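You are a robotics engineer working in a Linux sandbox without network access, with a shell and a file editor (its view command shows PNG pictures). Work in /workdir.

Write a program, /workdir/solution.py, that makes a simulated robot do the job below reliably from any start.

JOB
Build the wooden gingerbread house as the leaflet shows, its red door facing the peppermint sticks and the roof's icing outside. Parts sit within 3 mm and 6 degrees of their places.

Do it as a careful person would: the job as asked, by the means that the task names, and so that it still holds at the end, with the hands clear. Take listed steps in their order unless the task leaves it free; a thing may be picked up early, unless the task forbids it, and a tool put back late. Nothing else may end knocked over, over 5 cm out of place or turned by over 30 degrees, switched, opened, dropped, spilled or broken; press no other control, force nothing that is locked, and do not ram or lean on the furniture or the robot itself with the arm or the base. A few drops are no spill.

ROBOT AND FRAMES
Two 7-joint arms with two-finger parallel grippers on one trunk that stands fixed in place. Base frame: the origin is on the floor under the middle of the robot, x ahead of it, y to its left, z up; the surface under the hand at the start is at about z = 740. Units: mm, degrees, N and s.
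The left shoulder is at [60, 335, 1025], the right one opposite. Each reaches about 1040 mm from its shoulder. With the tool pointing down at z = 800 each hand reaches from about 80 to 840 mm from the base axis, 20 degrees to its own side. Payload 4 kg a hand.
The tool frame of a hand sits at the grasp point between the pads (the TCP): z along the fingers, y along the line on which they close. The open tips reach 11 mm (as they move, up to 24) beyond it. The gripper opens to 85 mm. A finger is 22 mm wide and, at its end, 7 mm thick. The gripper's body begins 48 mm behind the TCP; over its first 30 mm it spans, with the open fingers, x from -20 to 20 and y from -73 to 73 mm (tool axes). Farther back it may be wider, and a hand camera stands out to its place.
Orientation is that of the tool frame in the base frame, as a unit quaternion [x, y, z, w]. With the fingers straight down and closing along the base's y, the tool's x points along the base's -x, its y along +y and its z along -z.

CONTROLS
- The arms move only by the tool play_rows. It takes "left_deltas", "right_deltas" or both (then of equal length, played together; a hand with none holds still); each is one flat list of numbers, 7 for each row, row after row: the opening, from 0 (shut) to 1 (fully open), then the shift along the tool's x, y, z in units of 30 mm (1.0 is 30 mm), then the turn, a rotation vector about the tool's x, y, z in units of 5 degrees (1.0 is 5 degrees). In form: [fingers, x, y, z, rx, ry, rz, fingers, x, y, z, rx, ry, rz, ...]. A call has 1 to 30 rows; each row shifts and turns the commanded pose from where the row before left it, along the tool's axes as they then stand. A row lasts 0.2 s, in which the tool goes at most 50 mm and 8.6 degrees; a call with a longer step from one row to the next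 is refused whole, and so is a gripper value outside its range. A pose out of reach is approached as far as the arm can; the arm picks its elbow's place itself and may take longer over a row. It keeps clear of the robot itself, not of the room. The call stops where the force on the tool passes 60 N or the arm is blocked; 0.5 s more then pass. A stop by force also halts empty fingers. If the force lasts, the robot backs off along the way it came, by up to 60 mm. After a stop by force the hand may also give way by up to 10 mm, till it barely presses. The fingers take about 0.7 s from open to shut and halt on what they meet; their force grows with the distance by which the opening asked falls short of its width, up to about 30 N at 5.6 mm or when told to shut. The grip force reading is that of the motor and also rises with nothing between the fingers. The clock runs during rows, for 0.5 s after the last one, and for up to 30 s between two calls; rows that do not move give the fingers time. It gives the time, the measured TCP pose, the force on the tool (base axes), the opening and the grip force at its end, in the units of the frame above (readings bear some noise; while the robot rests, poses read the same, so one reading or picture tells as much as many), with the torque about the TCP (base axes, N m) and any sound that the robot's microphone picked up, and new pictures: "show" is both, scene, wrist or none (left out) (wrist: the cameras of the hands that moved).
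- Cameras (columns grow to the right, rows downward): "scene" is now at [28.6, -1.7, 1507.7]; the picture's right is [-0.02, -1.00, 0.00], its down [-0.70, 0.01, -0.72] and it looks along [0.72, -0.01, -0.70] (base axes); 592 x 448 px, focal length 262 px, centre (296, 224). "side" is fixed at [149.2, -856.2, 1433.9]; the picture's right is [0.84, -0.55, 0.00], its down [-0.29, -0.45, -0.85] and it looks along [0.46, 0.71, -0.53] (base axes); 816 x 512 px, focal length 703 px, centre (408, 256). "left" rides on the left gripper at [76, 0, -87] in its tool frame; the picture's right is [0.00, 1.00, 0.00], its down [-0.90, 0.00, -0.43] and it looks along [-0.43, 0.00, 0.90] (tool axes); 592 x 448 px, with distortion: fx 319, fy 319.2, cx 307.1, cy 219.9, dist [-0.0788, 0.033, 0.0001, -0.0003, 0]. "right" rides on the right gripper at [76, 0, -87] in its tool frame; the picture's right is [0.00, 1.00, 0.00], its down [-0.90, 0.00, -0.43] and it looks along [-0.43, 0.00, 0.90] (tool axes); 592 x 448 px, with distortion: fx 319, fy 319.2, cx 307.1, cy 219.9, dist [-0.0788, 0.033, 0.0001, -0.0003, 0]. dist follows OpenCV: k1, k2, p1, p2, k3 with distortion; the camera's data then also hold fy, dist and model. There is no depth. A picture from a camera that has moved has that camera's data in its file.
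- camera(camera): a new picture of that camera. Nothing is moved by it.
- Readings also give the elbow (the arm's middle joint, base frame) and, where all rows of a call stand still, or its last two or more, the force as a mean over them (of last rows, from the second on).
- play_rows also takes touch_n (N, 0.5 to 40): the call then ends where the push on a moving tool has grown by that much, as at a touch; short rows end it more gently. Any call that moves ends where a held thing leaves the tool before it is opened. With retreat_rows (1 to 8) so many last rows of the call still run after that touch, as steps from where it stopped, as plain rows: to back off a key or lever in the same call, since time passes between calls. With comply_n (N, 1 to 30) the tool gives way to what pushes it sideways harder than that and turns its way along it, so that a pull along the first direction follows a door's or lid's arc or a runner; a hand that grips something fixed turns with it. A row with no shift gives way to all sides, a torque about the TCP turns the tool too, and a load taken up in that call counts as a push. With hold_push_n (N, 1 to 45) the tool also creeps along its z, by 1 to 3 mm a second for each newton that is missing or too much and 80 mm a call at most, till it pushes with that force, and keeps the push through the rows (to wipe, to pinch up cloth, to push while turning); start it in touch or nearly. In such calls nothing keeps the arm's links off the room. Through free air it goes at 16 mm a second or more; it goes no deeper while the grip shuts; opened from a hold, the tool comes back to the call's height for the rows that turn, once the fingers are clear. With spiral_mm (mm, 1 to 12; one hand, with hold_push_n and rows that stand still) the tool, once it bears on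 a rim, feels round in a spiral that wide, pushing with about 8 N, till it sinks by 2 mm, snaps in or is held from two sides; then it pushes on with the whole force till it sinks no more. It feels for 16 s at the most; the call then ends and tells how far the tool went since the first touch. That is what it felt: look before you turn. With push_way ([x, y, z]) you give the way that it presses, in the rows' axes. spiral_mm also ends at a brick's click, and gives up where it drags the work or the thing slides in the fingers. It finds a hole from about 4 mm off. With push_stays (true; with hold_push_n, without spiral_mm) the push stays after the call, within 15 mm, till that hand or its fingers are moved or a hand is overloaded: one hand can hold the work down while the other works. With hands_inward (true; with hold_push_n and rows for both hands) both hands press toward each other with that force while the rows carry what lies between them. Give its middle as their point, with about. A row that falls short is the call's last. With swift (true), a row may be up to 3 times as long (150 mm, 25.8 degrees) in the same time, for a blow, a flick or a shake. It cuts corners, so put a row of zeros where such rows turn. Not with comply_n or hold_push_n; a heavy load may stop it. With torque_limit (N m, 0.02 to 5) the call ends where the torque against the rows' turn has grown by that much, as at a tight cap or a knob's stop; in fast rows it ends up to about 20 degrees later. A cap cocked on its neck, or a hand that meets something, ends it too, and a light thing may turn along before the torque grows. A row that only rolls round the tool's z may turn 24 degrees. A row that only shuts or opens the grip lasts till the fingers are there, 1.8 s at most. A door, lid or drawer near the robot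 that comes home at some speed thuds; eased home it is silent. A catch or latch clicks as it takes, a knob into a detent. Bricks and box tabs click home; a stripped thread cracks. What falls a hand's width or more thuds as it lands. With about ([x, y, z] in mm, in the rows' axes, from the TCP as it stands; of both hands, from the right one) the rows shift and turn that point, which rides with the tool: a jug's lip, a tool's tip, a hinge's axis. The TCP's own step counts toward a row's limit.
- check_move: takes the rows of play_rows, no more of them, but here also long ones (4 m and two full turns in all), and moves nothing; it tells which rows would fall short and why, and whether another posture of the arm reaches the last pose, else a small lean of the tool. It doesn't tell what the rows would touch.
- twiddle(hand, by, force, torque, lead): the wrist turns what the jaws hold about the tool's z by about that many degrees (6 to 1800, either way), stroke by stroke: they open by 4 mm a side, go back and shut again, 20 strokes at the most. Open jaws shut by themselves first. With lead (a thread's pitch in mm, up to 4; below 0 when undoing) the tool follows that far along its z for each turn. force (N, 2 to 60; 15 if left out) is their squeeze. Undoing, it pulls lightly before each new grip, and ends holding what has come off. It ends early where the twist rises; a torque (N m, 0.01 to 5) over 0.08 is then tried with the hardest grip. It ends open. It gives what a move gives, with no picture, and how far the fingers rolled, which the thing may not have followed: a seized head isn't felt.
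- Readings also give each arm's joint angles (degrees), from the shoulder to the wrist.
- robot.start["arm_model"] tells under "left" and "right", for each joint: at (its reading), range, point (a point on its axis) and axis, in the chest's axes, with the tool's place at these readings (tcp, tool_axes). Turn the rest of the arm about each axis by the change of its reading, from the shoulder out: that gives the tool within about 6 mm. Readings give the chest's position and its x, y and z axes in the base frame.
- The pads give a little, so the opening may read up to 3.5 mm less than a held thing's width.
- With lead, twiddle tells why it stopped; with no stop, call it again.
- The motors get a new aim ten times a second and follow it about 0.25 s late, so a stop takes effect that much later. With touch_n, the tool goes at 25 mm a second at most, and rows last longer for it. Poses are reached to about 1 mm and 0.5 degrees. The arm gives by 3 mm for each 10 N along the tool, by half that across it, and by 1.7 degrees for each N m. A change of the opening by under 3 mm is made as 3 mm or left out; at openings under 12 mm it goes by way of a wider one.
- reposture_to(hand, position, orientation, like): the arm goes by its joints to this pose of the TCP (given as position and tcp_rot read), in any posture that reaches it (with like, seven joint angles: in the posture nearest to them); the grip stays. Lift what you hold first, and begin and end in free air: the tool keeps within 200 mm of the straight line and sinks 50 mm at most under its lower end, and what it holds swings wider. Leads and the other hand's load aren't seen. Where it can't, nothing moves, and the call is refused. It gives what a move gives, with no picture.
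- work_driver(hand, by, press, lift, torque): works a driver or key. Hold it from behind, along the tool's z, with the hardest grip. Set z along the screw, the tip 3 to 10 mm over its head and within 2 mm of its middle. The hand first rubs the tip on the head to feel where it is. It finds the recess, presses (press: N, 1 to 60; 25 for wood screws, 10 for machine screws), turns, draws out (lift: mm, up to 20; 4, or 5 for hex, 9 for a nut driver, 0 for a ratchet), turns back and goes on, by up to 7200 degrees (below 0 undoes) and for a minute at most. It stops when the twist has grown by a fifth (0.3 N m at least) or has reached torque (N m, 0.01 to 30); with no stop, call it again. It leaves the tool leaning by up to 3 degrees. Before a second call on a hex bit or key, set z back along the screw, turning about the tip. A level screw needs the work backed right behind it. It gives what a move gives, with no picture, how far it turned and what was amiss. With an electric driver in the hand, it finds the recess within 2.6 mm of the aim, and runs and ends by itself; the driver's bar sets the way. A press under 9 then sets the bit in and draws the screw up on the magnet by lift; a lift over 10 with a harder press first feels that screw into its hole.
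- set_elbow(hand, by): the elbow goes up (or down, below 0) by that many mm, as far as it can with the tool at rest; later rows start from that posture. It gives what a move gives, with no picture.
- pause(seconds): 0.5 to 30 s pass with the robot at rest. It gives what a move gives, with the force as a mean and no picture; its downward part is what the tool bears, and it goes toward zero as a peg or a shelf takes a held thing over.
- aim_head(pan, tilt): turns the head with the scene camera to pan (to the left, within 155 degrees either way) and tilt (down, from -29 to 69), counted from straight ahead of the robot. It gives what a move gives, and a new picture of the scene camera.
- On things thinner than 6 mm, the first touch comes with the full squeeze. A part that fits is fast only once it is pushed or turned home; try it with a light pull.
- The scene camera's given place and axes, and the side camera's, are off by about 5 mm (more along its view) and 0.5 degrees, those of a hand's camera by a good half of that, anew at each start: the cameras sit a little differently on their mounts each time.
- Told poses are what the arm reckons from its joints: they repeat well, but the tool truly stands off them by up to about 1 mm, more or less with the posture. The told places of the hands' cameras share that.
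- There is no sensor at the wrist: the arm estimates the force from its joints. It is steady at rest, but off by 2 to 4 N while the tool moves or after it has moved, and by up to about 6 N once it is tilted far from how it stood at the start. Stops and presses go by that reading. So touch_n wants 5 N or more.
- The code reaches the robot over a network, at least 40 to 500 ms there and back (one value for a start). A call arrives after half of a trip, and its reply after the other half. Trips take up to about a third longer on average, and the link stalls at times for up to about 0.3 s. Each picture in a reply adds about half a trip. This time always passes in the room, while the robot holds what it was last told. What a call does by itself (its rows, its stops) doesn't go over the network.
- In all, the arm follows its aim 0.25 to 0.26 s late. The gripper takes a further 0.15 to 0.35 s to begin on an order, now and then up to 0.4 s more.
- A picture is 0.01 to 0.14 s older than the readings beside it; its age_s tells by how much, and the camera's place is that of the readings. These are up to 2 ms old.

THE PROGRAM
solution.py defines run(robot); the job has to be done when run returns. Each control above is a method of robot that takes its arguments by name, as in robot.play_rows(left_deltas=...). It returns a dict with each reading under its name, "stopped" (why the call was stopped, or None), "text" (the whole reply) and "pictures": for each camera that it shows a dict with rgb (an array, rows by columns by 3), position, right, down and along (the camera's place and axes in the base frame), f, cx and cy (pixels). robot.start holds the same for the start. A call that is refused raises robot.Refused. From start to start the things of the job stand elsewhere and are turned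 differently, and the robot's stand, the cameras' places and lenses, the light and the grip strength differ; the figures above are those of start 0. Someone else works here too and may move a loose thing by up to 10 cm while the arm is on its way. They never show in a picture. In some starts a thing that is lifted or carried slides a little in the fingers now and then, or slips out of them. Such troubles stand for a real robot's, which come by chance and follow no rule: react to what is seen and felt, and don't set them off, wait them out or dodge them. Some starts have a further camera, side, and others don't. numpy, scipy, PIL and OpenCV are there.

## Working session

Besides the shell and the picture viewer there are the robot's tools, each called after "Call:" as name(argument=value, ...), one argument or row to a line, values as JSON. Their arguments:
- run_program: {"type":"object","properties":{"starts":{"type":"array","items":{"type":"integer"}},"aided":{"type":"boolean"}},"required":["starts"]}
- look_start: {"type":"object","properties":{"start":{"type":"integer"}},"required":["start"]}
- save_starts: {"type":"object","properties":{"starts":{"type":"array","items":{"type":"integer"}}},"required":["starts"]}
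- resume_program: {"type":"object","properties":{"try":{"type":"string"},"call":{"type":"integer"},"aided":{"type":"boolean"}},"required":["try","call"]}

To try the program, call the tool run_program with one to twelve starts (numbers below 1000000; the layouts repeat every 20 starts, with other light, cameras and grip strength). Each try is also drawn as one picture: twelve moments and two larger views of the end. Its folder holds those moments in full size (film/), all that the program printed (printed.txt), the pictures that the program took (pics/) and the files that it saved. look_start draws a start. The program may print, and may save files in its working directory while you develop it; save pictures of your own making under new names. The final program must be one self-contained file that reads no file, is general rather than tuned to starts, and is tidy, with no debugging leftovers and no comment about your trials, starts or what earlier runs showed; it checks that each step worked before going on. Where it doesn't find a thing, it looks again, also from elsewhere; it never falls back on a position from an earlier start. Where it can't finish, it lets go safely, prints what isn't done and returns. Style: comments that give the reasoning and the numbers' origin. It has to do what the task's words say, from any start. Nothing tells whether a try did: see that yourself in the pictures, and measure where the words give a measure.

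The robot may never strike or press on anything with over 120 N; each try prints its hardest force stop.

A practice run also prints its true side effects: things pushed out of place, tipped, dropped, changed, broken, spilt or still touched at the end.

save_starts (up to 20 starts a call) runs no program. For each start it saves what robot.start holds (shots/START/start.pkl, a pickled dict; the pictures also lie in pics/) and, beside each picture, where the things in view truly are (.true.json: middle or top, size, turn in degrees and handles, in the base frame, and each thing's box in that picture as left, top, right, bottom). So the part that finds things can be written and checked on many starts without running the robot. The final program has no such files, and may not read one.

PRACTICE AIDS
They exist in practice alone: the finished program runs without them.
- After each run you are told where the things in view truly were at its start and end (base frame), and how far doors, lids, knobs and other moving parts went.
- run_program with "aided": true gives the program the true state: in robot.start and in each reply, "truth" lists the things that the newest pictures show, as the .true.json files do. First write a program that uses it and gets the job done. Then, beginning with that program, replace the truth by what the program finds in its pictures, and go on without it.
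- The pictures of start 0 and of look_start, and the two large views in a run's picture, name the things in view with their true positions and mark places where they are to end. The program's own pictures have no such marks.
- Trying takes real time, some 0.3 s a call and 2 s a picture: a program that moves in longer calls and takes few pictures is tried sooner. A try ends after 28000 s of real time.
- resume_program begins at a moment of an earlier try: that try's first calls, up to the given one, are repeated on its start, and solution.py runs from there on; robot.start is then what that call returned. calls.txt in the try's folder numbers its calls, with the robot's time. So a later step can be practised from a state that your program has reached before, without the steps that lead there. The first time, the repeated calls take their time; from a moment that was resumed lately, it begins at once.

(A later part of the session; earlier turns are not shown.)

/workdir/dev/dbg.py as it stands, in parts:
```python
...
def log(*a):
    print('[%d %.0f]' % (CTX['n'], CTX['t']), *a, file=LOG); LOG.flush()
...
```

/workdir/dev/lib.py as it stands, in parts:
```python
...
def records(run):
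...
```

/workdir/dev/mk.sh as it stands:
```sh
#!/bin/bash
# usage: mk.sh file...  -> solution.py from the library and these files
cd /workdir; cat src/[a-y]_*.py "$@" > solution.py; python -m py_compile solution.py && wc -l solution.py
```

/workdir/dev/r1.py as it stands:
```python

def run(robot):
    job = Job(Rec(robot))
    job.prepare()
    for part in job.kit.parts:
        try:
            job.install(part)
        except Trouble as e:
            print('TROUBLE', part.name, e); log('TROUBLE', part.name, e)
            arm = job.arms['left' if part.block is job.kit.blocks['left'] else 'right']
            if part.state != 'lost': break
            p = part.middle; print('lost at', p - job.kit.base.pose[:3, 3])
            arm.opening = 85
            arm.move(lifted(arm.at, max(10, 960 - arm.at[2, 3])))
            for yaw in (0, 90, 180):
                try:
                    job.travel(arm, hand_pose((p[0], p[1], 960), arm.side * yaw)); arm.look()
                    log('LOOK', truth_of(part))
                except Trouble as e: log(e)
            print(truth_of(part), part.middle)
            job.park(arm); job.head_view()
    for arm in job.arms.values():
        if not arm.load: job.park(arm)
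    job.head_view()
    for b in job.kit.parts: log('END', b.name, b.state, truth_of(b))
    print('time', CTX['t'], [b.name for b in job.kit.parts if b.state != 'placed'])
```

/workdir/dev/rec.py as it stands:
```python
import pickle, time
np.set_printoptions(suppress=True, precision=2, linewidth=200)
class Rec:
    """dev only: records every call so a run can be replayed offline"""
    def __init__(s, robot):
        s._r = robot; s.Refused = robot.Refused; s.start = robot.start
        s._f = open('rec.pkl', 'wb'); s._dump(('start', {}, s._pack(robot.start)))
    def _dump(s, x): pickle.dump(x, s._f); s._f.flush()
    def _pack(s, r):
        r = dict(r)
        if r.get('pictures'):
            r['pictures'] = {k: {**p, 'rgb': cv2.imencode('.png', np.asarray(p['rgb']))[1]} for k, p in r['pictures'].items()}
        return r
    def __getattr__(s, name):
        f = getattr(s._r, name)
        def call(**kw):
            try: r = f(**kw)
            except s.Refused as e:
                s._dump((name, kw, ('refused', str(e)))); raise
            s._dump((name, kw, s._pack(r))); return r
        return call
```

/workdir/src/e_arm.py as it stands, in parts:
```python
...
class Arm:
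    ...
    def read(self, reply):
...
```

Call:
run_program(
  starts=[20,39],
  aided=true,
)

```text
start 20: the program crashed; ended at 16 s after 6 calls; force stops 0; side effects: none; picture: runs/011_start20/film.png
truly, at the start (base frame, mm): door gable middle [562.0, 250.0, 825.0], turned -90.0 degrees; window gable middle [614.0, 250.0, 825.0], turned -90.0 degrees; side wall panel middle [514.0, 250.0, 799.0], turned -90.0 degrees; side wall panel middle [464.0, 250.0, 799.0], turned -90.0 degrees; roof panel middle [617.0, -250.0, 801.0], turned -90.0 degrees; roof panel middle [567.0, -250.0, 801.0], turned -90.0 degrees; chimney middle [504.0, -250.0, 792.0], turned -90.0 degrees; fir tree middle [409.0, 290.0, 802.0], turned -90.0 degrees; fir tree middle [409.0, 210.0, 802.0], turned -90.0 degrees; peppermint stick middle [464.0, -195.0, 790.0], turned -90.0 degrees; peppermint stick middle [464.0, -305.0, 790.0], turned -90.0 degrees; red gumdrop middle [409.0, -305.0, 777.0], turned -90.0 degrees; yellow gumdrop middle [409.0, -195.0, 777.0], turned -90.0 degrees; green gumdrop middle [409.0, -250.0, 777.0], turned -90.0 degrees; slotted block middle [509.0, -250.0, 763.0], turned -90.0 degrees; slotted block middle [509.0, 250.0, 763.0], turned -90.0 degrees
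truly, at the end (base frame, mm): door gable middle [562.0, 250.0, 825.0], turned -90.0 degrees; window gable middle [614.0, 250.0, 825.0], turned -90.0 degrees; side wall panel middle [514.0, 250.0, 799.0], turned -90.0 degrees; side wall panel middle [464.0, 250.0, 799.0], turned -90.0 degrees; roof panel middle [617.0, -250.0, 801.0], turned -90.0 degrees; roof panel middle [567.0, -250.0, 801.0], turned -90.0 degrees; chimney middle [504.0, -250.0, 792.0], turned -90.0 degrees; fir tree middle [409.0, 290.0, 802.0], turned -90.0 degrees; fir tree middle [409.0, 210.0, 802.0], turned -90.0 degrees; peppermint stick middle [464.0, -195.0, 790.0], turned -90.0 degrees; peppermint stick middle [464.0, -305.0, 790.0], turned -90.0 degrees; red gumdrop middle [409.0, -305.0, 777.0], turned -90.0 degrees; yellow gumdrop middle [409.0, -195.0, 777.0], turned -90.0 degrees; green gumdrop middle [409.0, -250.0, 777.0], turned -90.0 degrees; snow base middle [499.0, 0.0, 764.0], turned -90.0 degrees; oak pastry board middle [509.0, 0.0, 747.0], turned -90.0 degrees
Traceback (most recent call last):
  File "solution.py", line 1168, in run
    job.prepare()
    ~~~~~~~~~~~^^
  File "solution.py", line 1094, in prepare
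    self.calibrate(self.arms[name])
    ~~~~~~~~~~~~~~^^^^^^^^^^^^^^^^^
  File "solution.py", line 1159, in g
    return f(s, *a, **k)
  File "solution.py", line 923, in calibrate
    snow = np.median(view.sample(view.project(apply(base.pose, circle(0, 0, 65))), view.raw), 0)
                                              ~~~~~^^^^^^^^^^^^^^^^^^^^^^^^^^^^^
  File "solution.py", line 54, in apply
    return np.asarray(points) @ T[:3, :3].T + T[:3, 3]
           ~~~~~~~~~~~~~~~~~~~^~~~~~~~~~~~~
ValueError: matmul: Input operand 1 has a mismatch in its core dimension 0, with gufunc signature (n?,k),(k,m?)->(n?,m?) (size 3 is different from 2)

start 39: the program crashed; ended at 23 s after 8 calls; force stops 0; side effects: none; picture: runs/011_start39/film.png
truly, at the start (base frame, mm): door gable middle [462.0, 150.0, 825.0], turned -90.0 degrees; window gable middle [514.0, 150.0, 825.0], turned -90.0 degrees; side wall panel middle [414.0, 150.0, 799.0], turned -90.0 degrees; side wall panel middle [364.0, 150.0, 799.0], turned -90.0 degrees; roof panel middle [517.0, -350.0, 801.0], turned -90.0 degrees; roof panel middle [467.0, -350.0, 801.0], turned -90.0 degrees; chimney middle [404.0, -350.0, 792.0], turned -90.0 degrees; fir tree middle [309.0, 190.0, 802.0], turned -90.0 degrees; fir tree middle [309.0, 110.0, 802.0], turned -90.0 degrees; peppermint stick middle [364.0, -295.0, 790.0], turned -90.0 degrees; peppermint stick middle [364.0, -405.0, 790.0], turned -90.0 degrees; red gumdrop middle [309.0, -405.0, 777.0], turned -90.0 degrees; yellow gumdrop middle [309.0, -295.0, 777.0], turned -90.0 degrees; green gumdrop middle [309.0, -350.0, 777.0], turned -90.0 degrees; snow base middle [399.0, -100.0, 764.0], turned -90.0 degrees; slotted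 block middle [409.0, 150.0, 763.0], turned -90.0 degrees
truly, at the end (base frame, mm): door gable middle [462.0, 150.0, 825.0], turned -90.0 degrees; window gable middle [514.0, 150.0, 825.0], turned -90.0 degrees; side wall panel middle [414.0, 150.0, 799.0], turned -90.0 degrees; side wall panel middle [364.0, 150.0, 799.0], turned -90.0 degrees; roof panel middle [517.0, -350.0, 801.0], turned -90.0 degrees; roof panel middle [467.0, -350.0, 801.0], turned -90.0 degrees; chimney middle [404.0, -350.0, 792.0], turned -90.0 degrees; fir tree middle [309.0, 190.0, 802.0], turned -90.0 degrees; fir tree middle [309.0, 110.0, 802.0], turned -90.0 degrees; peppermint stick middle [364.0, -295.0, 790.0], turned -90.0 degrees; peppermint stick middle [364.0, -405.0, 790.0], turned -90.0 degrees; red gumdrop middle [309.0, -405.0, 777.0], turned -90.0 degrees; yellow gumdrop middle [309.0, -295.0, 777.0], turned -90.0 degrees; green gumdrop middle [309.0, -350.0, 777.0], turned -90.0 degrees; snow base middle [399.0, -100.0, 764.0], turned -90.0 degrees; oak pastry board middle [409.0, -100.0, 747.0], turned -90.0 degrees
Traceback (most recent call last):
  File "solution.py", line 1168, in run
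    job.prepare()
    ~~~~~~~~~~~^^
  File "solution.py", line 1094, in prepare
    self.calibrate(self.arms[name])
    ~~~~~~~~~~~~~~^^^^^^^^^^^^^^^^^
  File "solution.py", line 1159, in g
    return f(s, *a, **k)
  File "solution.py", line 923, in calibrate
    snow = np.median(view.sample(view.project(apply(base.pose, circle(0, 0, 65))), view.raw), 0)
                                              ~~~~~^^^^^^^^^^^^^^^^^^^^^^^^^^^^^
  File "solution.py", line 54, in apply
    return np.asarray(points) @ T[:3, :3].T + T[:3, 3]
           ~~~~~~~~~~~~~~~~~~~^~~~~~~~~~~~~
ValueError: matmul: Input operand 1 has a mismatch in its core dimension 0, with gufunc signature (n?,k),(k,m?)->(n?,m?) (size 3 is different from 2)
```

```bash
cd /workdir && sed -i 's/apply(base.pose, circle(0, 0, 65))), view.raw)/apply(base.pose, np.insert(circle(0, 0, 65), 2, 0, 1))), view.raw)/' src/f_job.py && dev/mk.sh dev/rec.py dev/dbg.py dev/r1.py; python -m pyflakes solution.py 2>&1 | head; cat runs/011_start39/log.txt
```

```text
1190 solution.py
python3.13: No module named pyflakes
[0 0] unwind left
[2 5]    move left   at [ 429.9  206.  1014.3] err [-0.1  0.   0.3] 0.30 w 85.2 q [30 13 14 98 -4 69 76]
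[3 9] unwind right
[4 17] calibrate right
[6 22]    move right   at [399.9 -86.4 864.7] err [-0.1   0.28  0.7 ] 0.49 w 50.4 q [-20  36 -48 121  -5  23  75]
[8 23]    fit snow base match 0.99 n 476 [ 0.19  7.63 -4.18  0.01 -0.3  -0.01] truth-model [-1.24  0.37  4.18] yaw -90.0 tilt 0
```

Call:
run_program(
  starts=[39],
  aided=true,
)

```text
start 39: the program ran to its end; ended at 461 s after 364 calls; force stops 0; side effects: none; picture: runs/012_start39/film.png
truly, at the start (base frame, mm): door gable middle [462.0, 150.0, 825.0], turned -90.0 degrees; window gable middle [514.0, 150.0, 825.0], turned -90.0 degrees; side wall panel middle [414.0, 150.0, 799.0], turned -90.0 degrees; side wall panel middle [364.0, 150.0, 799.0], turned -90.0 degrees; roof panel middle [517.0, -350.0, 801.0], turned -90.0 degrees; roof panel middle [467.0, -350.0, 801.0], turned -90.0 degrees; chimney middle [404.0, -350.0, 792.0], turned -90.0 degrees; fir tree middle [309.0, 190.0, 802.0], turned -90.0 degrees; fir tree middle [309.0, 110.0, 802.0], turned -90.0 degrees; peppermint stick middle [364.0, -295.0, 790.0], turned -90.0 degrees; peppermint stick middle [364.0, -405.0, 790.0], turned -90.0 degrees; red gumdrop middle [309.0, -405.0, 777.0], turned -90.0 degrees; yellow gumdrop middle [309.0, -295.0, 777.0], turned -90.0 degrees; green gumdrop middle [309.0, -350.0, 777.0], turned -90.0 degrees; snow base middle [399.0, -100.0, 764.0], turned -90.0 degrees; slotted block middle [409.0, 150.0, 763.0], turned -90.0 degrees
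truly, at the end (base frame, mm): door gable middle [382.0, -100.0, 827.0], turned -91.0 degrees; window gable middle [476.0, -100.0, 827.0], turned -90.0 degrees; side wall panel middle [429.0, -150.0, 801.0], turned 180.0 degrees; side wall panel middle [355.0, 104.0, 775.0], turned -83.0 degrees; roof panel middle [431.0, -67.0, 865.0], turned 180.0 degrees; roof panel middle [431.0, -133.0, 865.0], turned 0.0 degrees; chimney middle [431.0, -100.0, 902.0], turned -90.0 degrees; fir tree middle [377.0, -198.0, 804.0], turned -90.0 degrees; fir tree middle [377.0, -2.0, 804.0], turned -90.0 degrees; peppermint stick middle [352.0, -68.0, 792.0], turned 7.0 degrees; peppermint stick middle [352.0, -132.0, 792.0], turned 0.0 degrees; red gumdrop middle [323.0, -20.0, 779.0], turned -45.0 degrees; yellow gumdrop middle [335.0, -100.0, 785.0], turned -179.0 degrees; green gumdrop middle [323.0, -180.0, 779.0], turned 0.0 degrees; slotted block middle [409.0, 150.0, 763.0], turned -90.0 degrees; slotted block middle [409.0, -350.0, 763.0], turned -90.0 degrees
TROUBLE left wall the left wall slipped out of the fingers
lost at [ -4.64 152.41 160.74]
truth-model [ -40.31   52.57 -159.75] yaw -83.0 tilt 90 [395.31  51.43 934.75]
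time 461.0 ['left wall']
```

```bash
cd /workdir; cut -c1-170 runs/012_start39/log.txt | sed 's/truth-model/tm/; s/  */ /g' | sed -n 1,125p
```

```text
[0 0] unwind left
[2 5] move left at [ 429.9 206.5 1014. ] err [-0.1 0.5 0. ] 0.36 w 85.2 q [29 13 14 98 -4 69 76]
[3 9] unwind right
[4 17] calibrate right
[6 21] move right at [400.2 -87.3 864.3] err [ 0.2 -0.62 0.3 ] 0.36 w 50.4 q [-20 36 -48 121 -4 23 74]
[8 22] fit snow base match 1.00 n 479 [-0.04 7.5 -4.16 0.15 -0.35 -0.03] tm [-1.03 0.47 4.16] yaw -90.0 tilt 0
[10 26] move right at [ 420.04 -100.86 869.77] err [ 0.08 -0.36 -0.07] 0.43 w 50.4 q [ 35 28 4 106 -2 46 -30]
[12 27] fit snow base match 1.00 n 635 [ 0.62 -0.12 0.65 -0.09 -0.07 0.12] tm [2.4 0.64 3.51] yaw -90.0 tilt 0
[14 31] move right at [397.01 -80.29 870.44] err [ 0.43 0.33 -0.05] 0.16 w 50.4 q [ 21 29 -21 106 14 47 41]
[16 32] fit snow base match 1.00 n 605 [-0.86 2.56 -0.15 0.08 -0.25 0.1 ] tm [-0.77 2.05 3.66] yaw -90.0 tilt 0
[18 36] move right at [ 380. -102.39 870.41] err [ 0.27 -0.32 0.07] 0.43 w 50.4 q [ 4 32 -45 110 30 49 116]
[20 37] fit snow base match 1.00 n 582 [ 1.47 -0.7 0.17 0.19 -0.06 0.11] tm [-2.21 -1.27 3.49] yaw -90.0 tilt 0
[20 37] MOUNT right [ 0.26 -1.13 -3.34 -0.04 -0.31 0.26] base [398.9 -99.71 773.12 0.01 -0.01 -0.25] worst 1.2 [228.37 197.82 173.82]
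[22 42] move right at [ 431.69 -413.87 1013.91] err [ 1.69 0.13 -0.09] 0.30 w 50.4 q [-34 14 -27 98 7 70 96]
[22 42] calibrate left
[24 46] move left at [ 400.4 -117.5 862.7] err [ 1.6 -0.45 -0.42] 0.39 w 50.4 q [ 10 46 -50 103 32 24 21]
[26 47] fit snow base match 0.99 n 472 [ 1.51 1.92 3.91 -0.39 -0.03 -1.66] tm [-1.36 1.82 -3.03] yaw -90.0 tilt 0
[28 52] move left at [ 419.65 -101.32 876.57] err [-0.67 -0.16 -0.46] 0.40 w 50.4 q [ 42 44 -15 76 12 62 -60]
[30 53] fit snow base match 1.00 n 639 [ 2.17 1.7 -0.34 0.05 -0.31 0.3 ] tm [-3.59 0.05 -2.69] yaw -90.0 tilt 0
[32 56] move left at [ 403.34 -119.6 877.06] err [0.92 0.48 0.37] 0.36 w 50.4 q [ 34 48 -37 74 30 67 17]
[34 58] fit snow base match 1.00 n 524 [ 1.81 12.68 0.14 -0.37 -0.07 0.31] tm [-1.41 3.45 -2.83] yaw -90.0 tilt 0
[36 61] move left at [ 380.77 -103.16 876.73] err [ 0.39 0.16 -0.1 ] 0.40 w 50.4 q [ 25 53 -58 80 46 72 93]
[38 62] fit snow base match 1.00 n 589 [ 1.15 2.06 -0.27 -0.08 0.34 0.34] tm [ 1.5 1.35 -2.57] yaw -90.0 tilt 0
[38 62] MOUNT left [ 0.42 0.01 3.25 -0.34 0.03 0.1 ] base [ 399.99 -100.8 774.26 -0. 0. -0.02] worst 1.2 [218.47 199.76 181.77]
[38 62] pick left window gable
[40 66] move left at [515.97 146.31 935.85] err [ 0.97 0.31 -0.15] 0.34 w 26.4 q [ -4 37 -44 86 26 68 46]
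[42 68] fit left block match 0.84 n 1372 [ 0.07 3.33 0.52 -0. 0.01 -0.03] tm [-1.07 0.67 -0.52] yaw -90.0 tilt 0
[42 68] fit window gable match 0.66 n 151 [ 0.08 0.29 0.02 0.35 0.55 -0.02] tm [-1.16 0.43 -0.53] yaw -90.0 tilt 0
[43 68] move left at [514.57 148.47 915.29] err [-0.51 -0.81 -0.22] 0.26 w 26.4 q [ -4 38 -43 88 28 64 46]
[44 70] move left 10 at [515.57 149.37 880.19] err [ 0.5 0.09 -0.32] 0.54 w 26.4 q [ -3 41 -40 91 30 60 43]
[45 72] move left 10 at [515.07 149.47 870.99] err [-0. 0.19 0.48] 0.21 w 26.4 q [ -3 41 -40 92 30 58 44]
[46 73] move left at [515.17 149.37 870.79] err [ 0.1 -0.1 -0.2] 0.00 w 6.0 q [ -3 41 -40 92 30 58 44]
[47 74] move left at [514.87 149.57 890.79] err [-0.3 0.2 0. ] 0.08 w 6.0 q [ -3 40 -41 90 29 61 44]
[47 74] insert left window gable
[49 76] move left at [ 475.27 -100.63 902.39] err [ 0.28 0. -0.35] 0.44 w 6.0 q [ 30 51 -38 64 30 74 26]
[51 78] fit snow base match 1.00 n 449 [ 0.19 0.08 0.08 -0. -0. -0. ] tm [-1.18 0.72 -0.34] yaw -90.0 tilt 0
[52 79] move left at [ 474.57 -100.93 902.42] err [-0.62 -0.37 -0.4 ] 0.21 w 6.0 q [ 29 51 -38 63 29 74 26]
[52 79] look_at_load left
[54 80] fit window gable match 0.97 n 110 [-0.05 -0.03 0.93 -0.04 -0.63 -0.14] tm [-1.54 0.75 1.09] yaw -90.0 tilt 0
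[54 80] fit window gable match 0.97 n 112 [ 0.22 -0.04 -1.35 -0.06 -1.11 -0.15] tm [-1.54 0.66 1.81] yaw -90.0 tilt 0
[54 80] fit window gable match 0.96 n 113 [-0.56 -0.06 -1.47 -0.05 0.55 -0.13] tm [-1.56 1.03 4.69] yaw -90.0 tilt 0
[54 80] fit window gable match 0.90 n 115 [-1.85 -0.06 -0.97 -0.04 3.04 -0.14] tm [-1.54 1.71 8.12] yaw -90.0 tilt 0
[54 80] fit window gable match 0.92 n 115 [-1.68 -0.03 -3.09 -0.06 2.48 -0.18] tm [-1.5 1.58 9.03] yaw -90.0 tilt 0
[54 80] fit snow base match 1.00 n 448 [-0.17 -0.11 0.03 -0. 0. -0.02] tm [-1.01 0.83 -0.37] yaw -90.0 tilt 0
[55 81] move left 8 at [ 475.19 -100.61 890.91] err [0.22 0. 0.13] 0.27 w 6.0 q [ 29 52 -38 65 30 72 26]
[56 84] move left 8 at [ 475.09 -100.81 872.51] err [ 0.12 -0.2 2.73] 0.51 w 6.0 q [ 29 52 -37 66 30 70 25]
[57 85] move left at [ 474.89 -100.91 872.41] err [-0.2 -0.1 -0.1] 0.16 w 26.0 q [ 30 52 -37 66 30 70 25]
[58 86] move left at [ 474.39 -100.61 920.51] err [-0.36 0.16 -1.9 ] 0.65 w 26.0 q [ 29 49 -38 63 28 76 27]
[60 88] fit window gable match 0.84 n 159 [ 0.16 -0.12 -0.59 0.5 0.01 0.14] tm [-1.17 1. 0.21] yaw -90.0 tilt 0
[60 88] pick left door gable
[62 91] move left at [466.16 149.56 935.3 ] err [ 1.08 0.26 -1.21] 0.35 w 26.0 q [ -5 31 -43 96 23 62 45]
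[64 92] fit left block match 0.91 n 1078 [ 0.13 -0.11 -0.48 -0. 0.01 -0.02] tm [-1.2 0.78 -0.04] yaw -90.0 tilt 0
[64 92] fit door gable match 0.70 n 176 [ 0.08 0.18 -0.04 0.14 0.26 0.04] tm [-1.8 0.63 0.01] yaw -90.0 tilt 0
[65 93] move left at [465.11 149.17 915.01] err [-0.13 -0.02 -0.01] 0.51 w 26.0 q [ -4 32 -42 98 24 59 43]
[66 96] move left 10 at [465.11 149.47 880.31] err [-0.12 0.28 0.29] 0.21 w 26.0 q [ -2 35 -40 100 27 54 41]
[67 97] move left 10 at [464.61 148.77 869.81] err [-0.62 -0.42 -0.21] 0.35 w 26.0 q [ -2 36 -39 101 28 53 41]
[68 98] move left at [464.61 148.77 869.61] err [ 0. 0. -0.2] 0.00 w 6.0 q [ -2 36 -39 101 28 53 40]
[69 99] move left at [464.61 149.37 890.61] err [0. 0.6 1. ] 0.16 w 6.0 q [ -2 34 -40 100 26 56 42]
[69 99] insert left door gable
[71 102] move left at [ 385.81 -101.33 965.91] err [ 0.8 -0.1 -0.25] 0.35 w 6.0 q [ 32 41 -41 72 26 76 18]
[73 103] fit snow base match 0.98 n 705 [-0.29 -0.09 -0.25 0. -0. 0.02] tm [-0.73 0.92 -0.12] yaw -90.0 tilt 0
[74 105] move left at [ 384.53 -101.18 901.83] err [-0.19 0.15 -0.08] 0.11 w 6.0 q [ 32 44 -39 78 28 68 16]
[74 105] look_at_load left
[76 106] fit door gable match 0.90 n 131 [-0.39 -0.08 -0.7 0.05 0.6 0.03] tm [-1.29 0.28 -0.75] yaw -90.0 tilt 0
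[76 106] fit door gable match 0.93 n 137 [ 0.49 -0.1 -1.45 -0.06 -1.33 0.01] tm [-1.24 -0.09 1.47] yaw -90.0 tilt 0
[76 106] fit door gable match 0.91 n 138 [ 0.75 -0.1 -3.86 -0.07 -1.72 0. ] tm [-1.23 -0.19 2.05] yaw -90.0 tilt 0
[76 106] fit door gable match 0.78 n 140 [-1.32 -0.12 -1.45 -0.11 2.51 -0.02] tm [-1.2 0.84 7.46] yaw -90.0 tilt 0
[76 106] fit door gable match 0.79 n 140 [-0.97 -0.14 -3.24 -0.17 1.67 -0.07] tm [-1.17 0.63 8.68] yaw -90.0 tilt 0
[76 106] fit snow base match 0.97 n 996 [ 0.11 -0.05 0.02 0. 0. 0.02] tm [-0.83 0.96 -0.14] yaw -90.0 tilt 0
[77 108] move left 8 at [ 384.76 -101.98 888.34] err [ 0. -0.12 0.12] 0.44 w 6.0 q [ 33 46 -38 78 29 67 15]
[78 110] move left 8 TOUCH at [ 384.76 -101.98 872.14] err [ 0. -0.12 4.92] 0.34 w 6.0 q [ 33 46 -38 80 30 64 15]
[79 111] move left at [ 384.76 -102.08 872.14] err [ 0. -0.1 0. ] 0.00 w 26.0 q [ 33 46 -38 80 30 64 15]
[80 113] move left at [ 384.16 -102.48 921.94] err [-0.6 0.17 -0.2 ] 0.00 w 26.0 q [ 33 43 -39 76 27 71 17]
[82 114] fit door gable match 0.82 n 173 [ 0.36 0.02 -0.15 0.24 -0.07 -0.26] tm [-1.69 0.94 0.02] yaw -90.0 tilt 0
[82 114] pick left right wall
[84 116] move left at [414.66 149.97 938.55] err [-0.57 0.75 1.3 ] 0.17 w 26.0 q [ -6 26 -45 104 21 60 42]
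[86 118] fit left block match 0.94 n 790 [-0.22 -0.04 -0.27 -0. 0. -0.03] tm [-0.97 0.82 0.23] yaw -90.0 tilt 0
[86 118] fit right wall match 0.83 n 162 [-0.29 -0.24 1.57 0.01 1.59 0.66] tm [-0.69 1.06 -1.33] yaw -90.0 tilt 0
[87 119] move left at [414.21 148.58 874.34] err [-0.8 -0.61 -0.42] 0.42 w 26.0 q [ -2 31 -41 109 26 50 37]
[88 121] move left 10 at [415.91 149.48 839.84] err [0.92 0.29 0.08] 0.42 w 26.0 q [ 1 34 -37 112 30 44 34]
[89 122] move left 10 at [414.51 149.18 829.94] err [-0.48 -0.01 0.18] 0.55 w 26.0 q [ 2 35 -36 113 31 42 34]
[90 123] move left at [414.91 149.08 830.14] err [ 0.4 -0.1 0.2] 0.49 w 6.0 q [ 1 36 -37 112 31 42 34]
[91 124] move left at [414.51 149.38 850.44] err [-0.4 0.3 0.3] 0.00 w 6.0 q [ 0 33 -39 111 29 46 36]
[91 124] insert left right wall
[93 128] move left at [ 430.31 -150.22 974.84] err [0.49 0.75 0.52] 0.39 w 6.0 q [ 34 52 -50 52 37 88 78]
[95 129] fit snow base match 0.83 n 834 [-0.03 0.02 0.29 0. -0. -0.04] tm [-0.8 0.94 -0.43] yaw -90.0 tilt 0
[96 130] move left at [ 430.27 -151.38 975.31] err [ 0.52 -0.41 -0.1 ] 0.32 w 6.0 q [ 34 52 -50 52 37 88 78]
[97 132] move left at [ 429.97 -150.28 862.71] err [0.22 0.69 0.1 ] 0.21 w 6.0 q [ 32 58 -48 64 41 75 74]
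[98 133] move left at [ 429.87 -150.98 862.21] err [ 0.12 -0.02 -0.4 ] 0.19 w 6.0 q [ 31 60 -54 64 46 76 101]
[98 133] look_at_load left
[100 134] fit right wall match 0.75 n 65 [-0.63 0.05 0.62 0.02 -0.79 -0.09] tm [-2.45 0.93 0.97] yaw 180.0 tilt 0
[100 134] fit right wall match 0.77 n 60 [-0.77 0.03 -0.49 0.01 0.28 -0.06] tm [-2.18 0.95 2.86] yaw 180.0 tilt 0
[100 134] fit right wall match 0.73 n 55 [-1.11 -0.05 -1.62 0.01 1.19 0.05] tm [-2.09 1.02 4.72] yaw 180.0 tilt 0
[100 134] fit right wall match 0.65 n 52 [-0.98 -0.02 -2.45 -0. 1.41 0.01] tm [-1.79 0.99 6.89] yaw 180.0 tilt 0
[100 134] fit right wall match 0.61 n 49 [-0.89 0.01 -2.98 0. 1.62 -0.03] tm [-1.52 0.97 9.36] yaw 180.0 tilt 0
[100 134] fit snow base match 0.92 n 1063 [ 0.14 -0.05 -0.42 0.01 -0.01 -0.09] tm [-0.94 0.98 -0.01] yaw -90.0 tilt 0
[101 136] move left 8 at [ 429.28 -150.92 849.13] err [-0.03 0.2 -0.69] 0.26 w 6.0 q [ 30 61 -55 64 47 76 101]
[102 138] move left 8 at [ 430.08 -151.42 832.23] err [ 0.77 -0.3 3.41] 0.48 w 6.0 q [ 31 62 -54 65 48 74 100]
[103 140] move left at [ 429.88 -151.42 832.13] err [-0.2 0. -0.1] 0.28 w 26.0 q [ 31 62 -54 65 48 74 100]
[104 141] move left at [ 429.48 -151.92 879.93] err [-0.4 -0.3 -2.2] 0.57 w 26.0 q [ 31 59 -55 61 45 79 103]
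[106 142] fit right wall match 0.74 n 99 [ 0.04 0.05 -0.27 -1.22 0.05 -0.62] tm [-0.86 1.11 0.26] yaw 180.0 tilt 0
[106 142] pick left left wall
[108 146] move left at [364.3 149.35 934.9 ] err [-0.71 0.1 -0.88] 0.28 w 26.0 q [ -6 20 -46 112 17 56 41]
[110 147] fit left block match 0.88 n 651 [ 0.1 -0.02 0.07 -0. 0. 0.01] tm [-1.08 0.85 0.16] yaw -90.0 tilt 0
[110 147] fit left wall match 0.95 n 167 [ 0.6 0.4 0.8 -1.2 0.19 0.28] tm [-1.69 0.39 -0.66] yaw -90.0 tilt 0
[111 148] move left at [365.23 148.42 874.03] err [ 0.11 -0.8 -0.82] 0.27 w 26.0 q [ -1 27 -43 117 25 46 34]
[112 150] move left 10 at [364.93 149.72 840.53] err [-0.18 0.51 0.68] 0.44 w 26.0 q [ 2 30 -39 120 30 39 30]
[113 152] move left 10 at [365.53 149.62 829.63] err [ 0.43 0.41 -0.22] 0.32 w 26.0 q [ 3 32 -37 120 31 38 29]
[114 153] move left at [365.53 149.72 829.63] err [0. 0.1 0. ] 0.00 w 6.0 q [ 3 32 -37 120 31 38 29]
[115 154] move left at [365.13 149.12 850.03] err [-0.4 -0.6 0.4] 0.00 w 6.0 q [ 1 29 -40 119 28 41 31]
[115 154] insert left left wall
[117 156] STOPPED stopped in row 8 (left hand): the held thing left the tool; the commanded pose is now the measured one
[117 156] SOUND ['heard: thud']
[117 156] TROUBLE left wall the left wall slipped out of the fingers
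[118 158] move left at [395.63 51.82 975.43] err [ 0. 0.2 -0.1] 0.26 w 84.8 q [ 6 30 -52 93 25 70 56]
[120 160] move left at [394.83 51.42 960.13] err [-0.47 -0. 0.13] 0.23 w 84.8 q [ -1 38 -66 94 36 72 107]
[122 161] LOOK tm [ -40.31 52.57 -159.75] yaw -83.0 tilt 90
[124 165] move left at [395.4 51.12 959.73] err [ 0.1 -0.31 -0.27] 0.20 w 84.8 q [ 11 28 -42 95 20 66 31]
[126 166] LOOK tm [ -40.31 52.57 -159.75] yaw -83.0 tilt 90
[128 170] move left at [395.73 50.5 959.86] err [ 0.42 -0.93 -0.14] 0.26 w 84.8 q [ 25 24 -21 95 9 63 -48]
[130 171] LOOK tm [ -40.31 52.57 -159.75] yaw -83.0 tilt 90
[132 175] move left at [ 428.93 206.1 1014.95] err [-1.07 0.1 0.95] 0.36 w 84.8 q [ -8 16 -35 97 10 70 61]
[133 175] pick right right roof panel
[135 177] move right at [ 465.59 -330.47 1014.61] err [0.59 1.53 0.7 ] 0.28 w 26.4 q [-22 18 -29 94 9 71 81]
[137 178] fit right block match 0.86 n 750 [-1.09 4.28 -0.69 -0. 0. -0.23] tm [ 0.09 -0.28 0.69] yaw -90.0 tilt 0
```

View /workdir/runs/012_start39/film.png

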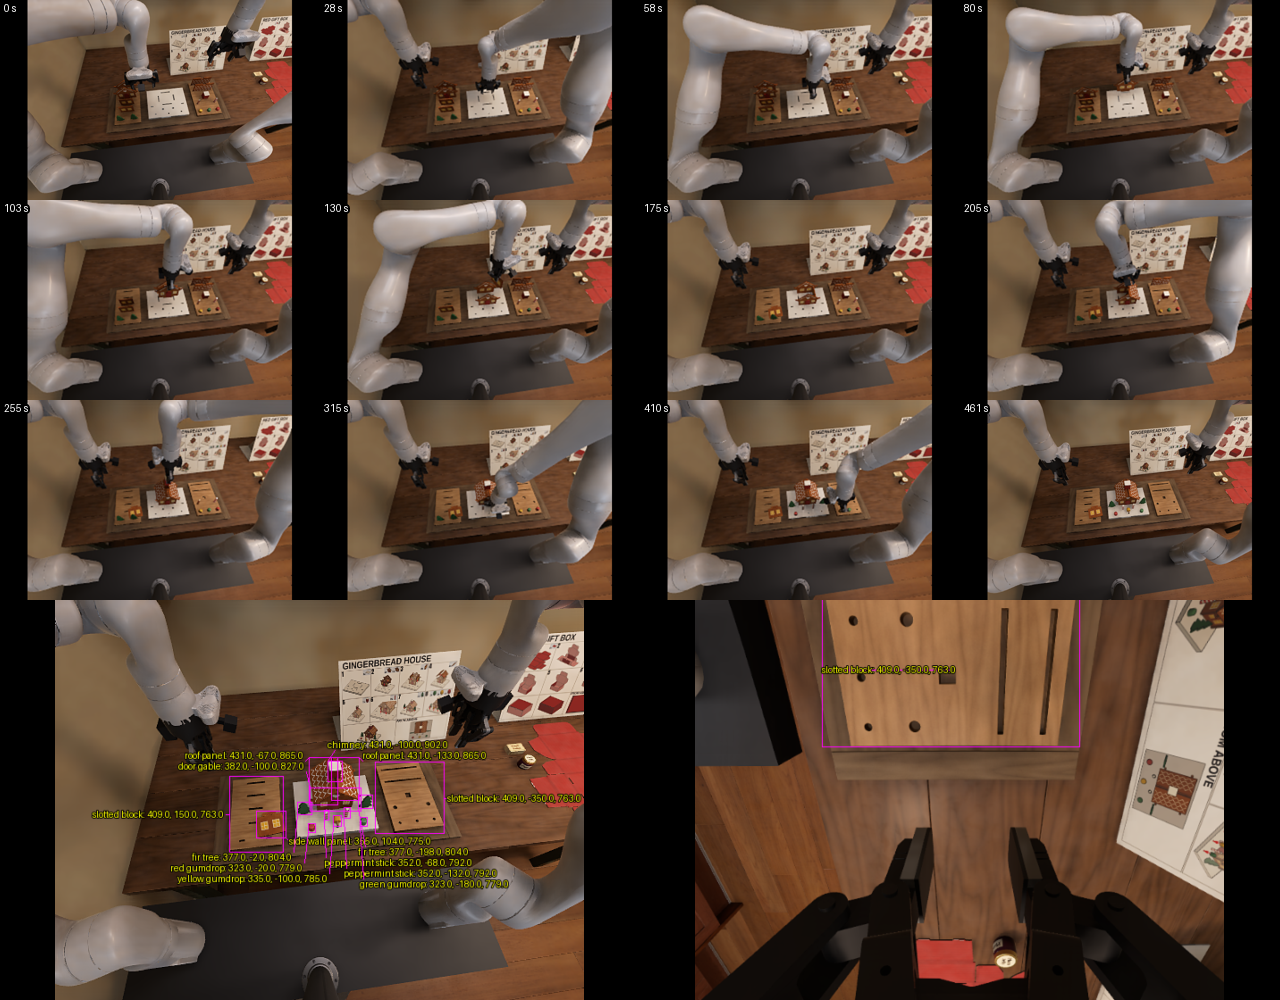

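```bash
cd /workdir && cat > dev/lg.sh <<'E'
#!/bin/bash
# lg.sh run [from-call] [to-call]
awk -v a=${2:-0} -v b=${3:-99999} '{n=substr($1,2)+0; if(n>=a&&n<=b)print}' /workdir/runs/$1/log.txt | sed 's/truth-model/tm/; s/  */ /g; s/\[ /[/g; s/ \]/]/g; s/ q \[.*//; s/match //' | cut -c1-150
E
chmod +x dev/lg.sh; dev/lg.sh 012_start39 133 | grep -v "move [a-z]* at" | grep -v "snow base\|block\|look_at" | awk '/pick/{k=0} /fit/{k++; if(k>3&&k<7)next} {print}'
```

```text
[133 175] pick right right roof panel
[137 178] fit right roof panel 0.91 n 102 [-0.05 0.82 0.14 1.14 0.55 -0.09] tm [0.64 -0.87 0.06] yaw -90.0 tilt 0
[139 181] move right 10 at [463.14 -327.95 847.83] err [-0.85 -0.01 0.53] 0.45 w 26.4
[140 182] move right 10 at [463.64 -328.55 836.43] err [-0.35 -0.61 -0.87] 0.51 w 26.4
[142 185] lay_roof right right roof panel
[149 192] fit right roof panel 0.86 n 105 [-0.16 0.22 0.13 0.07 -0.29 0.1] tm [0.24 0.33 0.9] yaw 0.0 tilt 15
[149 192] fit right roof panel 0.72 n 107 [-1.06 0.23 -0.22 -0.04 0.07 0.06] tm [-0.48 0.97 3.61] yaw 0.0 tilt 15
[150 194] move right 6 at [406.94 -141.89 924.61] err [-0.33 -0.17 -0.13] 0.25 w 6.0
[151 196] move right 5 TOUCH at [407.54 -144.99 914.51] err [0.29 0.87 5.23] 0.38 w 6.0
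[157 204] fit right roof panel 0.93 n 560 [-0.46 -0.12 0.65 -0.42 -0.25 -0.13] tm [0.03 0.05 0.37] yaw 0.0 tilt 50
[157 204] pick right left roof panel
[161 209] fit left roof panel 0.88 n 121 [0.06 0.85 0.28 1.03 0.27 0.1] tm [0.68 -0.93 0.18] yaw -90.0 tilt 0
[163 213] move right 10 at [514.11 -327.19 847.29] err [0.26 0.73 0.24] 0.28 w 26.8
[164 214] move right 10 at [513.91 -327.39 837.29] err [0.06 0.53 0.24] 0.43 w 26.8
[166 216] lay_roof right left roof panel
[173 224] fit left roof panel 0.93 n 120 [-0.69 0.16 1.61 0.11 2.62 0.16] tm [0.4 -0.28 1.12] yaw 179.0 tilt 15
[173 224] fit left roof panel 0.93 n 121 [-0.91 0.17 -1.21 0.12 2.63 0.18] tm [0.48 -0.34 1.29] yaw 179.0 tilt 15
[174 226] move right 6 at [453.28 -58.71 928.05] err [0.39 0.57 0.22] 0.31 w 6.0
[175 228] move right 5 TOUCH at [453.48 -55.91 916.75] err [0.55 -0.79 4.37] 0.29 w 6.0
[181 236] fit left roof panel 0.97 n 564 [0.1 0.37 -0.4 -0.13 -0.28 -0.01] tm [0.5 -0.3 0.84] yaw 180.0 tilt 50
[181 236] pick right chimney
[185 241] fit chimney 0.97 n 64 [0.11 -0.33 -1.32 0.65 -0.55 -0.25] tm [-0. 0.39 2.58] yaw -90.0 tilt 0
[187 245] move right 10 at [403.55 -350.03 831.57] err [-0.34 0.04 0.58] 0.37 w 50.0
[188 246] move right 10 at [404.15 -350.13 821.17] err [0.26 -0.06 0.18] 0.25 w 50.0
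[190 248] insert right chimney
[197 255] fit chimney 0.60 n 121 [-0.16 0.18 0.15 0. -0.08 0.01] tm [-0.24 0.89 1.56] yaw -90.0 tilt 0
[197 255] fit chimney 0.60 n 118 [-0.25 0.17 -2.77 0. -0.11 -0.] tm [-0.23 0.99 1.64] yaw -90.0 tilt 0
[198 257] move right 8 at [428.68 -99.78 964.02] err [-0.53 0.36 -0.48] 0.16 w 30.4
[199 260] move right 8 at [430.08 -100.38 930.72] err [0.88 -0.27 2.22] 0.16 w 30.4
[203 264] fit chimney 0.86 n 105 [0.93 1.28 -1.11 2.23 -0.7 -0.49] tm [-0.32 -1.11 1.19] yaw -90.0 tilt 0
[203 264] pick right left stick
[207 267] fit left stick 0.75 n 51 [-0.1 -0.02 -0.18 -0.07 0.2 -0.03] tm [0.15 -0.05 1.54] yaw -90.0 tilt 0
[209 271] move right 10 at [365.02 -285.23 828.82] err [1.03 0.49 -0.08] 0.24 w 30.4
[210 272] move right 10 at [363.12 -288.93 819.12] err [-0.86 -0.79 -0.07] 0.27 w 30.4
[212 274] insert right left stick
[219 283] fit left stick 0.82 n 147 [1.84 0.12 -2.36 0.01 -1.33 -0.06] tm [2.11 0.37 -0.19] yaw 7.0 tilt 0
[219 283] fit left stick 0.78 n 143 [-0.49 0.06 -2.2 -0.03 0.13 -0.02] tm [-0.4 0.42 2.4] yaw 7.0 tilt 0
[220 285] move right 8 at [348.99 -67.92 836.24] err [0.31 0.01 -0.31] 0.06 w 12.0
[221 287] move right 8 TOUCH at [347.99 -68.32 821.14] err [-0.69 -0.41 5.59] 0.06 w 12.0
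[225 290] fit left stick 0.84 n 119 [-0.39 0.54 0.53 -0.1 0.08 1.02] tm [0.42 0.17 0.55] yaw 7.0 tilt 0
[225 290] pick right right stick
[229 295] fit right stick 0.83 n 63 [-0. -0.03 -0.17 -0.16 -0.07 -0.21] tm [0.06 0.36 1.35] yaw -90.0 tilt 0
[231 299] move right 10 at [364.05 -396.49 828.85] err [0.07 -0.38 -0.23] 0.33 w 30.4
[232 300] move right 10 at [364.25 -398.99 819.65] err [0.28 -0.46 0.28] 0.63 w 30.4
[234 302] insert right right stick
[241 311] fit right stick 0.82 n 147 [0.58 0.23 -1.06 0.23 -0.43 -0.08] tm [0.63 0.21 0.23] yaw 0.0 tilt 0
[241 311] fit right stick 0.79 n 145 [-0.17 0.21 -3.1 0.23 0.04 -0.08] tm [-0.15 0.25 1.03] yaw 0.0 tilt 0
[242 313] move right 8 at [346.74 -132.35 837.66] err [0.18 -0.03 0.03] 0.30 w 12.0
[243 315] move right 8 TOUCH at [346.24 -132.35 821.56] err [-0.32 -0.05 4.93] 0.40 w 12.0
[247 319] fit right stick 0.80 n 110 [-0.12 -0.56 -0.08 -0.3 0.22 -0.06] tm [-0.58 0.14 1.39] yaw 0.0 tilt 0
[249 323] pick left left tree
[253 327] fit left tree 0.79 n 33 [0.14 0.31 0.16 0.43 -0.05 -0.06] tm [-1.01 0.75 -0.04] yaw -90.0 tilt 0
[255 330] move left 10 at [309.09 109.7 840.46] err [-0.8 0.76 0.23] 0.16 w 26.4
[256 332] move left 10 at [310.19 109. 830.46] err [0.3 0.06 0.23] 0.26 w 26.4
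[258 334] insert left left tree
[265 340] fit left tree 1.00 n 30 [-0.74 -0.02 0.07 -0.06 -0.15 0.] tm [-0.75 0.35 0.11] yaw -90.0 tilt 0
[265 340] fit left tree 0.81 n 31 [-0.44 -0.01 0.14 -0.05 -0.14 0.01] tm [-0.73 0.64 3.18] yaw -90.0 tilt 0
[266 342] move left 8 at [378.95 -4.05 850.03] err [0.38 -0.26 -0.39] 0.22 w 6.0
[267 344] move left 8 at [378.15 -3.65 832.83] err [-0.4 0.12 3.41] 0.31 w 6.0
[271 348] fit left tree 0.72 n 50 [-0.36 -0.41 0.16 0.14 0.59 0.43] tm [-1.21 1.51 -0.94] yaw -90.0 tilt 0
[271 348] pick left right tree
[275 352] fit right tree 1.00 n 60 [0.15 0.24 0.13 0. -0. 0.19] tm [-1.01 0.54 0.19] yaw -90.0 tilt 0
[277 355] move left 10 at [309.66 188.64 839.62] err [-0.22 -0.59 -0.41] 0.09 w 26.0
[278 356] move left 10 at [309.96 188.94 829.92] err [0.09 -0.28 -0.11] 0.09 w 26.0
[280 358] insert left right tree
[287 366] fit right tree 0.89 n 46 [1.18 -0.05 0.26 -0.17 0.39 0.02] tm [-0.54 1.99 -2.79] yaw -90.0 tilt 0
[287 366] fit right tree 1.00 n 41 [0.45 -0.05 -0.27 -0.15 0.15 0.02] tm [-0.54 1.19 -0.32] yaw -90.0 tilt 0
[288 368] move left 8 at [378.23 -198.12 851.29] err [0.33 0.42 -0.27] 0.22 w 6.0
[289 370] move left 8 TOUCH at [377.93 -198.92 835.89] err [0.04 -0.4 5.33] 0.16 w 6.0
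[293 375] fit right tree 0.83 n 63 [0.42 0.19 0.61 0.13 0.01 -0.4] tm [-1.36 0.45 -0.19] yaw -90.0 tilt 0
[295 379] pick right red gumdrop
[299 382] fit red gumdrop 1.00 n 31 [-0.11 -0.1 0.4 0.95 -0.17 -0.13] tm [-0.06 0.35 1.33] yaw -90.0 tilt 0
[301 386] move right 10 at [309.83 -398.65 810.63] err [0.64 0.62 0.41] 0.13 w 36.4
[302 387] move right 10 at [308.53 -401.85 800.13] err [-0.65 -0.5 -0.3] 0.34 w 36.4
[304 390] insert right red gumdrop
[311 397] fit red gumdrop 0.76 n 45 [0.73 -0.02 -1.4 -0.07 -0.61 0.01] tm [0.6 0.22 0.5] yaw -45.0 tilt 4
[311 397] fit red gumdrop 0.74 n 47 [0.19 0.07 -3.54 -0.11 -0.74 0.03] tm [-0.02 0.7 1.21] yaw -45.0 tilt 4
[312 399] move right 8 at [321.98 -18.01 818.14] err [0.57 0.24 -0.16] 0.62 w 21.2
[313 401] move right 8 TOUCH at [320.78 -18.41 802.14] err [-0.61 -0.18 4.84] 0.19 w 21.2
[317 405] fit red gumdrop 1.00 n 53 [-0.42 0.42 0.64 0.38 0.47 0.1] tm [0.62 -0.14 0.74] yaw -45.0 tilt 0
[317 405] pick right yellow gumdrop
[321 409] fit yellow gumdrop 1.00 n 34 [0.06 0.14 0.58 1.17 0.65 -0.06] tm [-0.13 0.21 1.09] yaw -90.0 tilt 0
[323 413] move right 10 at [309.15 -289.21 810.05] err [0.05 0.15 -0.22] 0.12 w 36.4
[324 414] move right 10 at [309.05 -292.31 800.75] err [-0.04 -0.87 0.26] 0.16 w 36.4
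[326 416] insert right yellow gumdrop
[333 423] fit yellow gumdrop 0.42 n 45 [-0.2 0.12 -0.1 -0.03 -1.44 0.01] tm [-0.09 -0.52 1.27] yaw 0.0 tilt 1
[333 423] fit yellow gumdrop 0.49 n 49 [-1.45 0.16 -0.29 -0.04 -1.82 0.01] tm [-2.09 -0.54 3.74] yaw 0.0 tilt 1
[334 425] move right 8 at [314.07 -100.03 823.7] err [0.83 -0.08 -0.19] 0.45 w 20.8
[335 427] move right 8 TOUCH at [314.17 -99.93 814.1] err [0.95 -0. 11.21] 0.12 w 20.8
[339 430] fit yellow gumdrop 0.13 n 52 [1.35 -0.8 0.59 0.2 0.36 -0.09] tm [15.08 -1.54 6.87] yaw -179.0 tilt 94
[339 430] pick right green gumdrop
[343 435] fit green gumdrop 1.00 n 52 [0.03 0.84 1.29 0.99 -0.31 -0.2] tm [-0.17 -0.61 0.33] yaw -90.0 tilt 0
[345 438] move right 10 at [310.35 -343.72 809.94] err [1.19 0.53 -0.39] 0.40 w 36.4
[346 439] move right 10 at [308.95 -346.72 800.94] err [-0.2 -0.39 0.39] 0.41 w 36.4
[348 442] insert right green gumdrop
[355 448] fit green gumdrop 0.72 n 46 [0.5 0.16 -1.29 -0.1 -1.44 0.03] tm [0.4 -0.33 0.86] yaw 0.0 tilt 1
[355 448] fit green gumdrop 0.67 n 51 [0.05 0.19 -3.62 -0.07 -1.16 0.02] tm [-0.17 -0.36 1.41] yaw 0.0 tilt 1
[356 450] move right 8 at [320.71 -179.88 819.4] err [-0.02 0.25 0.6] 0.43 w 20.8
[357 452] move right 8 TOUCH at [320.61 -180.48 803.1] err [-0.11 -0.37 5.3] 0.55 w 20.8
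[361 456] fit green gumdrop 0.98 n 53 [-0.26 0.25 0.89 0.22 -0.03 -0.75] tm [-0.05 0.26 0.75] yaw 0.0 tilt 0
[364 461] END window gable placed tm [1.39 0.68 1.16] yaw -90.0 tilt 2
[364 461] END door gable placed tm [-1.14 0.26 1.11] yaw -91.0 tilt 0
[364 461] END right wall placed tm [-0.38 0.47 1.18] yaw 180.0 tilt 0
[364 461] END left wall lost tm [-40.31 52.57 -159.75] yaw -83.0 tilt 90
[364 461] END right roof panel placed tm [1.51 0.36 1.09] yaw 0.0 tilt 50
[364 461] END left roof panel placed tm [1.2 0.66 1.04] yaw 180.0 tilt 50
[364 461] END chimney placed tm [1.33 0.54 0.89] yaw -90.0 tilt 0
[364 461] END left stick placed tm [-0.77 0.09 1.31] yaw 7.0 tilt 0
[364 461] END right stick placed tm [-0.48 0.1 1.37] yaw 0.0 tilt 0
[364 461] END left tree placed tm [-1.07 0.2 1.37] yaw -90.0 tilt 0
[364 461] END right tree placed tm [-0.17 0.24 1.54] yaw -90.0 tilt 0
[364 461] END red gumdrop placed tm [-0.99 -0.07 1.5] yaw -45.0 tilt 0
[364 461] END yellow gumdrop placed tm [15.38 -0.07 7.57] yaw -179.0 tilt 94
[364 461] END green gumdrop placed tm [-0.25 -0.04 1.64] yaw 0.0 tilt 0
```

```bash
cd /workdir && cat > dev/tr.py <<'E'
# tr.py run name... : changes of the truth over the calls
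exec(open('/workdir/dev/lib.py').read())
import sys
last={}
for i,(n,kw,r) in enumerate(records(sys.argv[1])):
    if isinstance(r,dict) and r.get('pictures'):
        for name in sys.argv[2:]:
            now=sorted((tuple(int(c) for c in t['centre']),int(t['yaw']),t['tilt']) for t in r.get('truth') or [] if name in t['name'])
            new=[x for x in now if x not in last.get(name,[])]
            if new: print(i,name,*new)
            if now: last[name]=now if len(now)>=len(last.get(name,[])) else last[name]+now
E
python dev/tr.py 012_start39 'window gable' 'door gable' roof chimney 'snow base' 'slotted'
```

```text
0 window gable ((514, 150, 825), -90, 0)
0 door gable ((462, 150, 825), -90, 0)
0 roof ((467, -350, 801), -90, 0) ((517, -350, 801), -90, 0)
0 chimney ((404, -350, 792), -90, 0)
0 snow base ((399, -100, 764), -90, 0)
0 slotted ((409, 150, 763), -90, 0)
42 slotted ((409, -350, 763), -90, 0)
51 window gable ((474, -99, 857), -90, 0)
54 window gable ((473, -100, 857), -90, 0)
60 window gable ((474, -100, 827), -90, 0)
73 door gable ((383, -101, 922), -90, 0)
76 door gable ((382, -100, 857), -90, 0)
82 door gable ((382, -100, 827), -90, 0)
106 door gable ((382, -100, 827), -91, 0)
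146 roof ((431, -144, 926), 0, 15)
149 roof ((429, -143, 910), 0, 15)
157 roof ((429, -133, 865), 0, 50)
170 roof ((431, -56, 962), 179, 16)
173 roof ((430, -57, 908), 179, 15)
181 roof ((430, -67, 865), 180, 50)
194 door gable ((382, -100, 827), -90, 0)
194 chimney ((430, -100, 955), -90, 0)
197 chimney ((430, -100, 949), -90, 0)
203 chimney ((430, -100, 902), -90, 0)
287 window gable ((476, -100, 827), -90, 2)
287 door gable ((382, -100, 827), -91, 0)
287 roof ((431, -133, 865), 0, 50) ((431, -67, 865), 180, 50)
287 chimney ((431, -100, 902), -90, 0)
```

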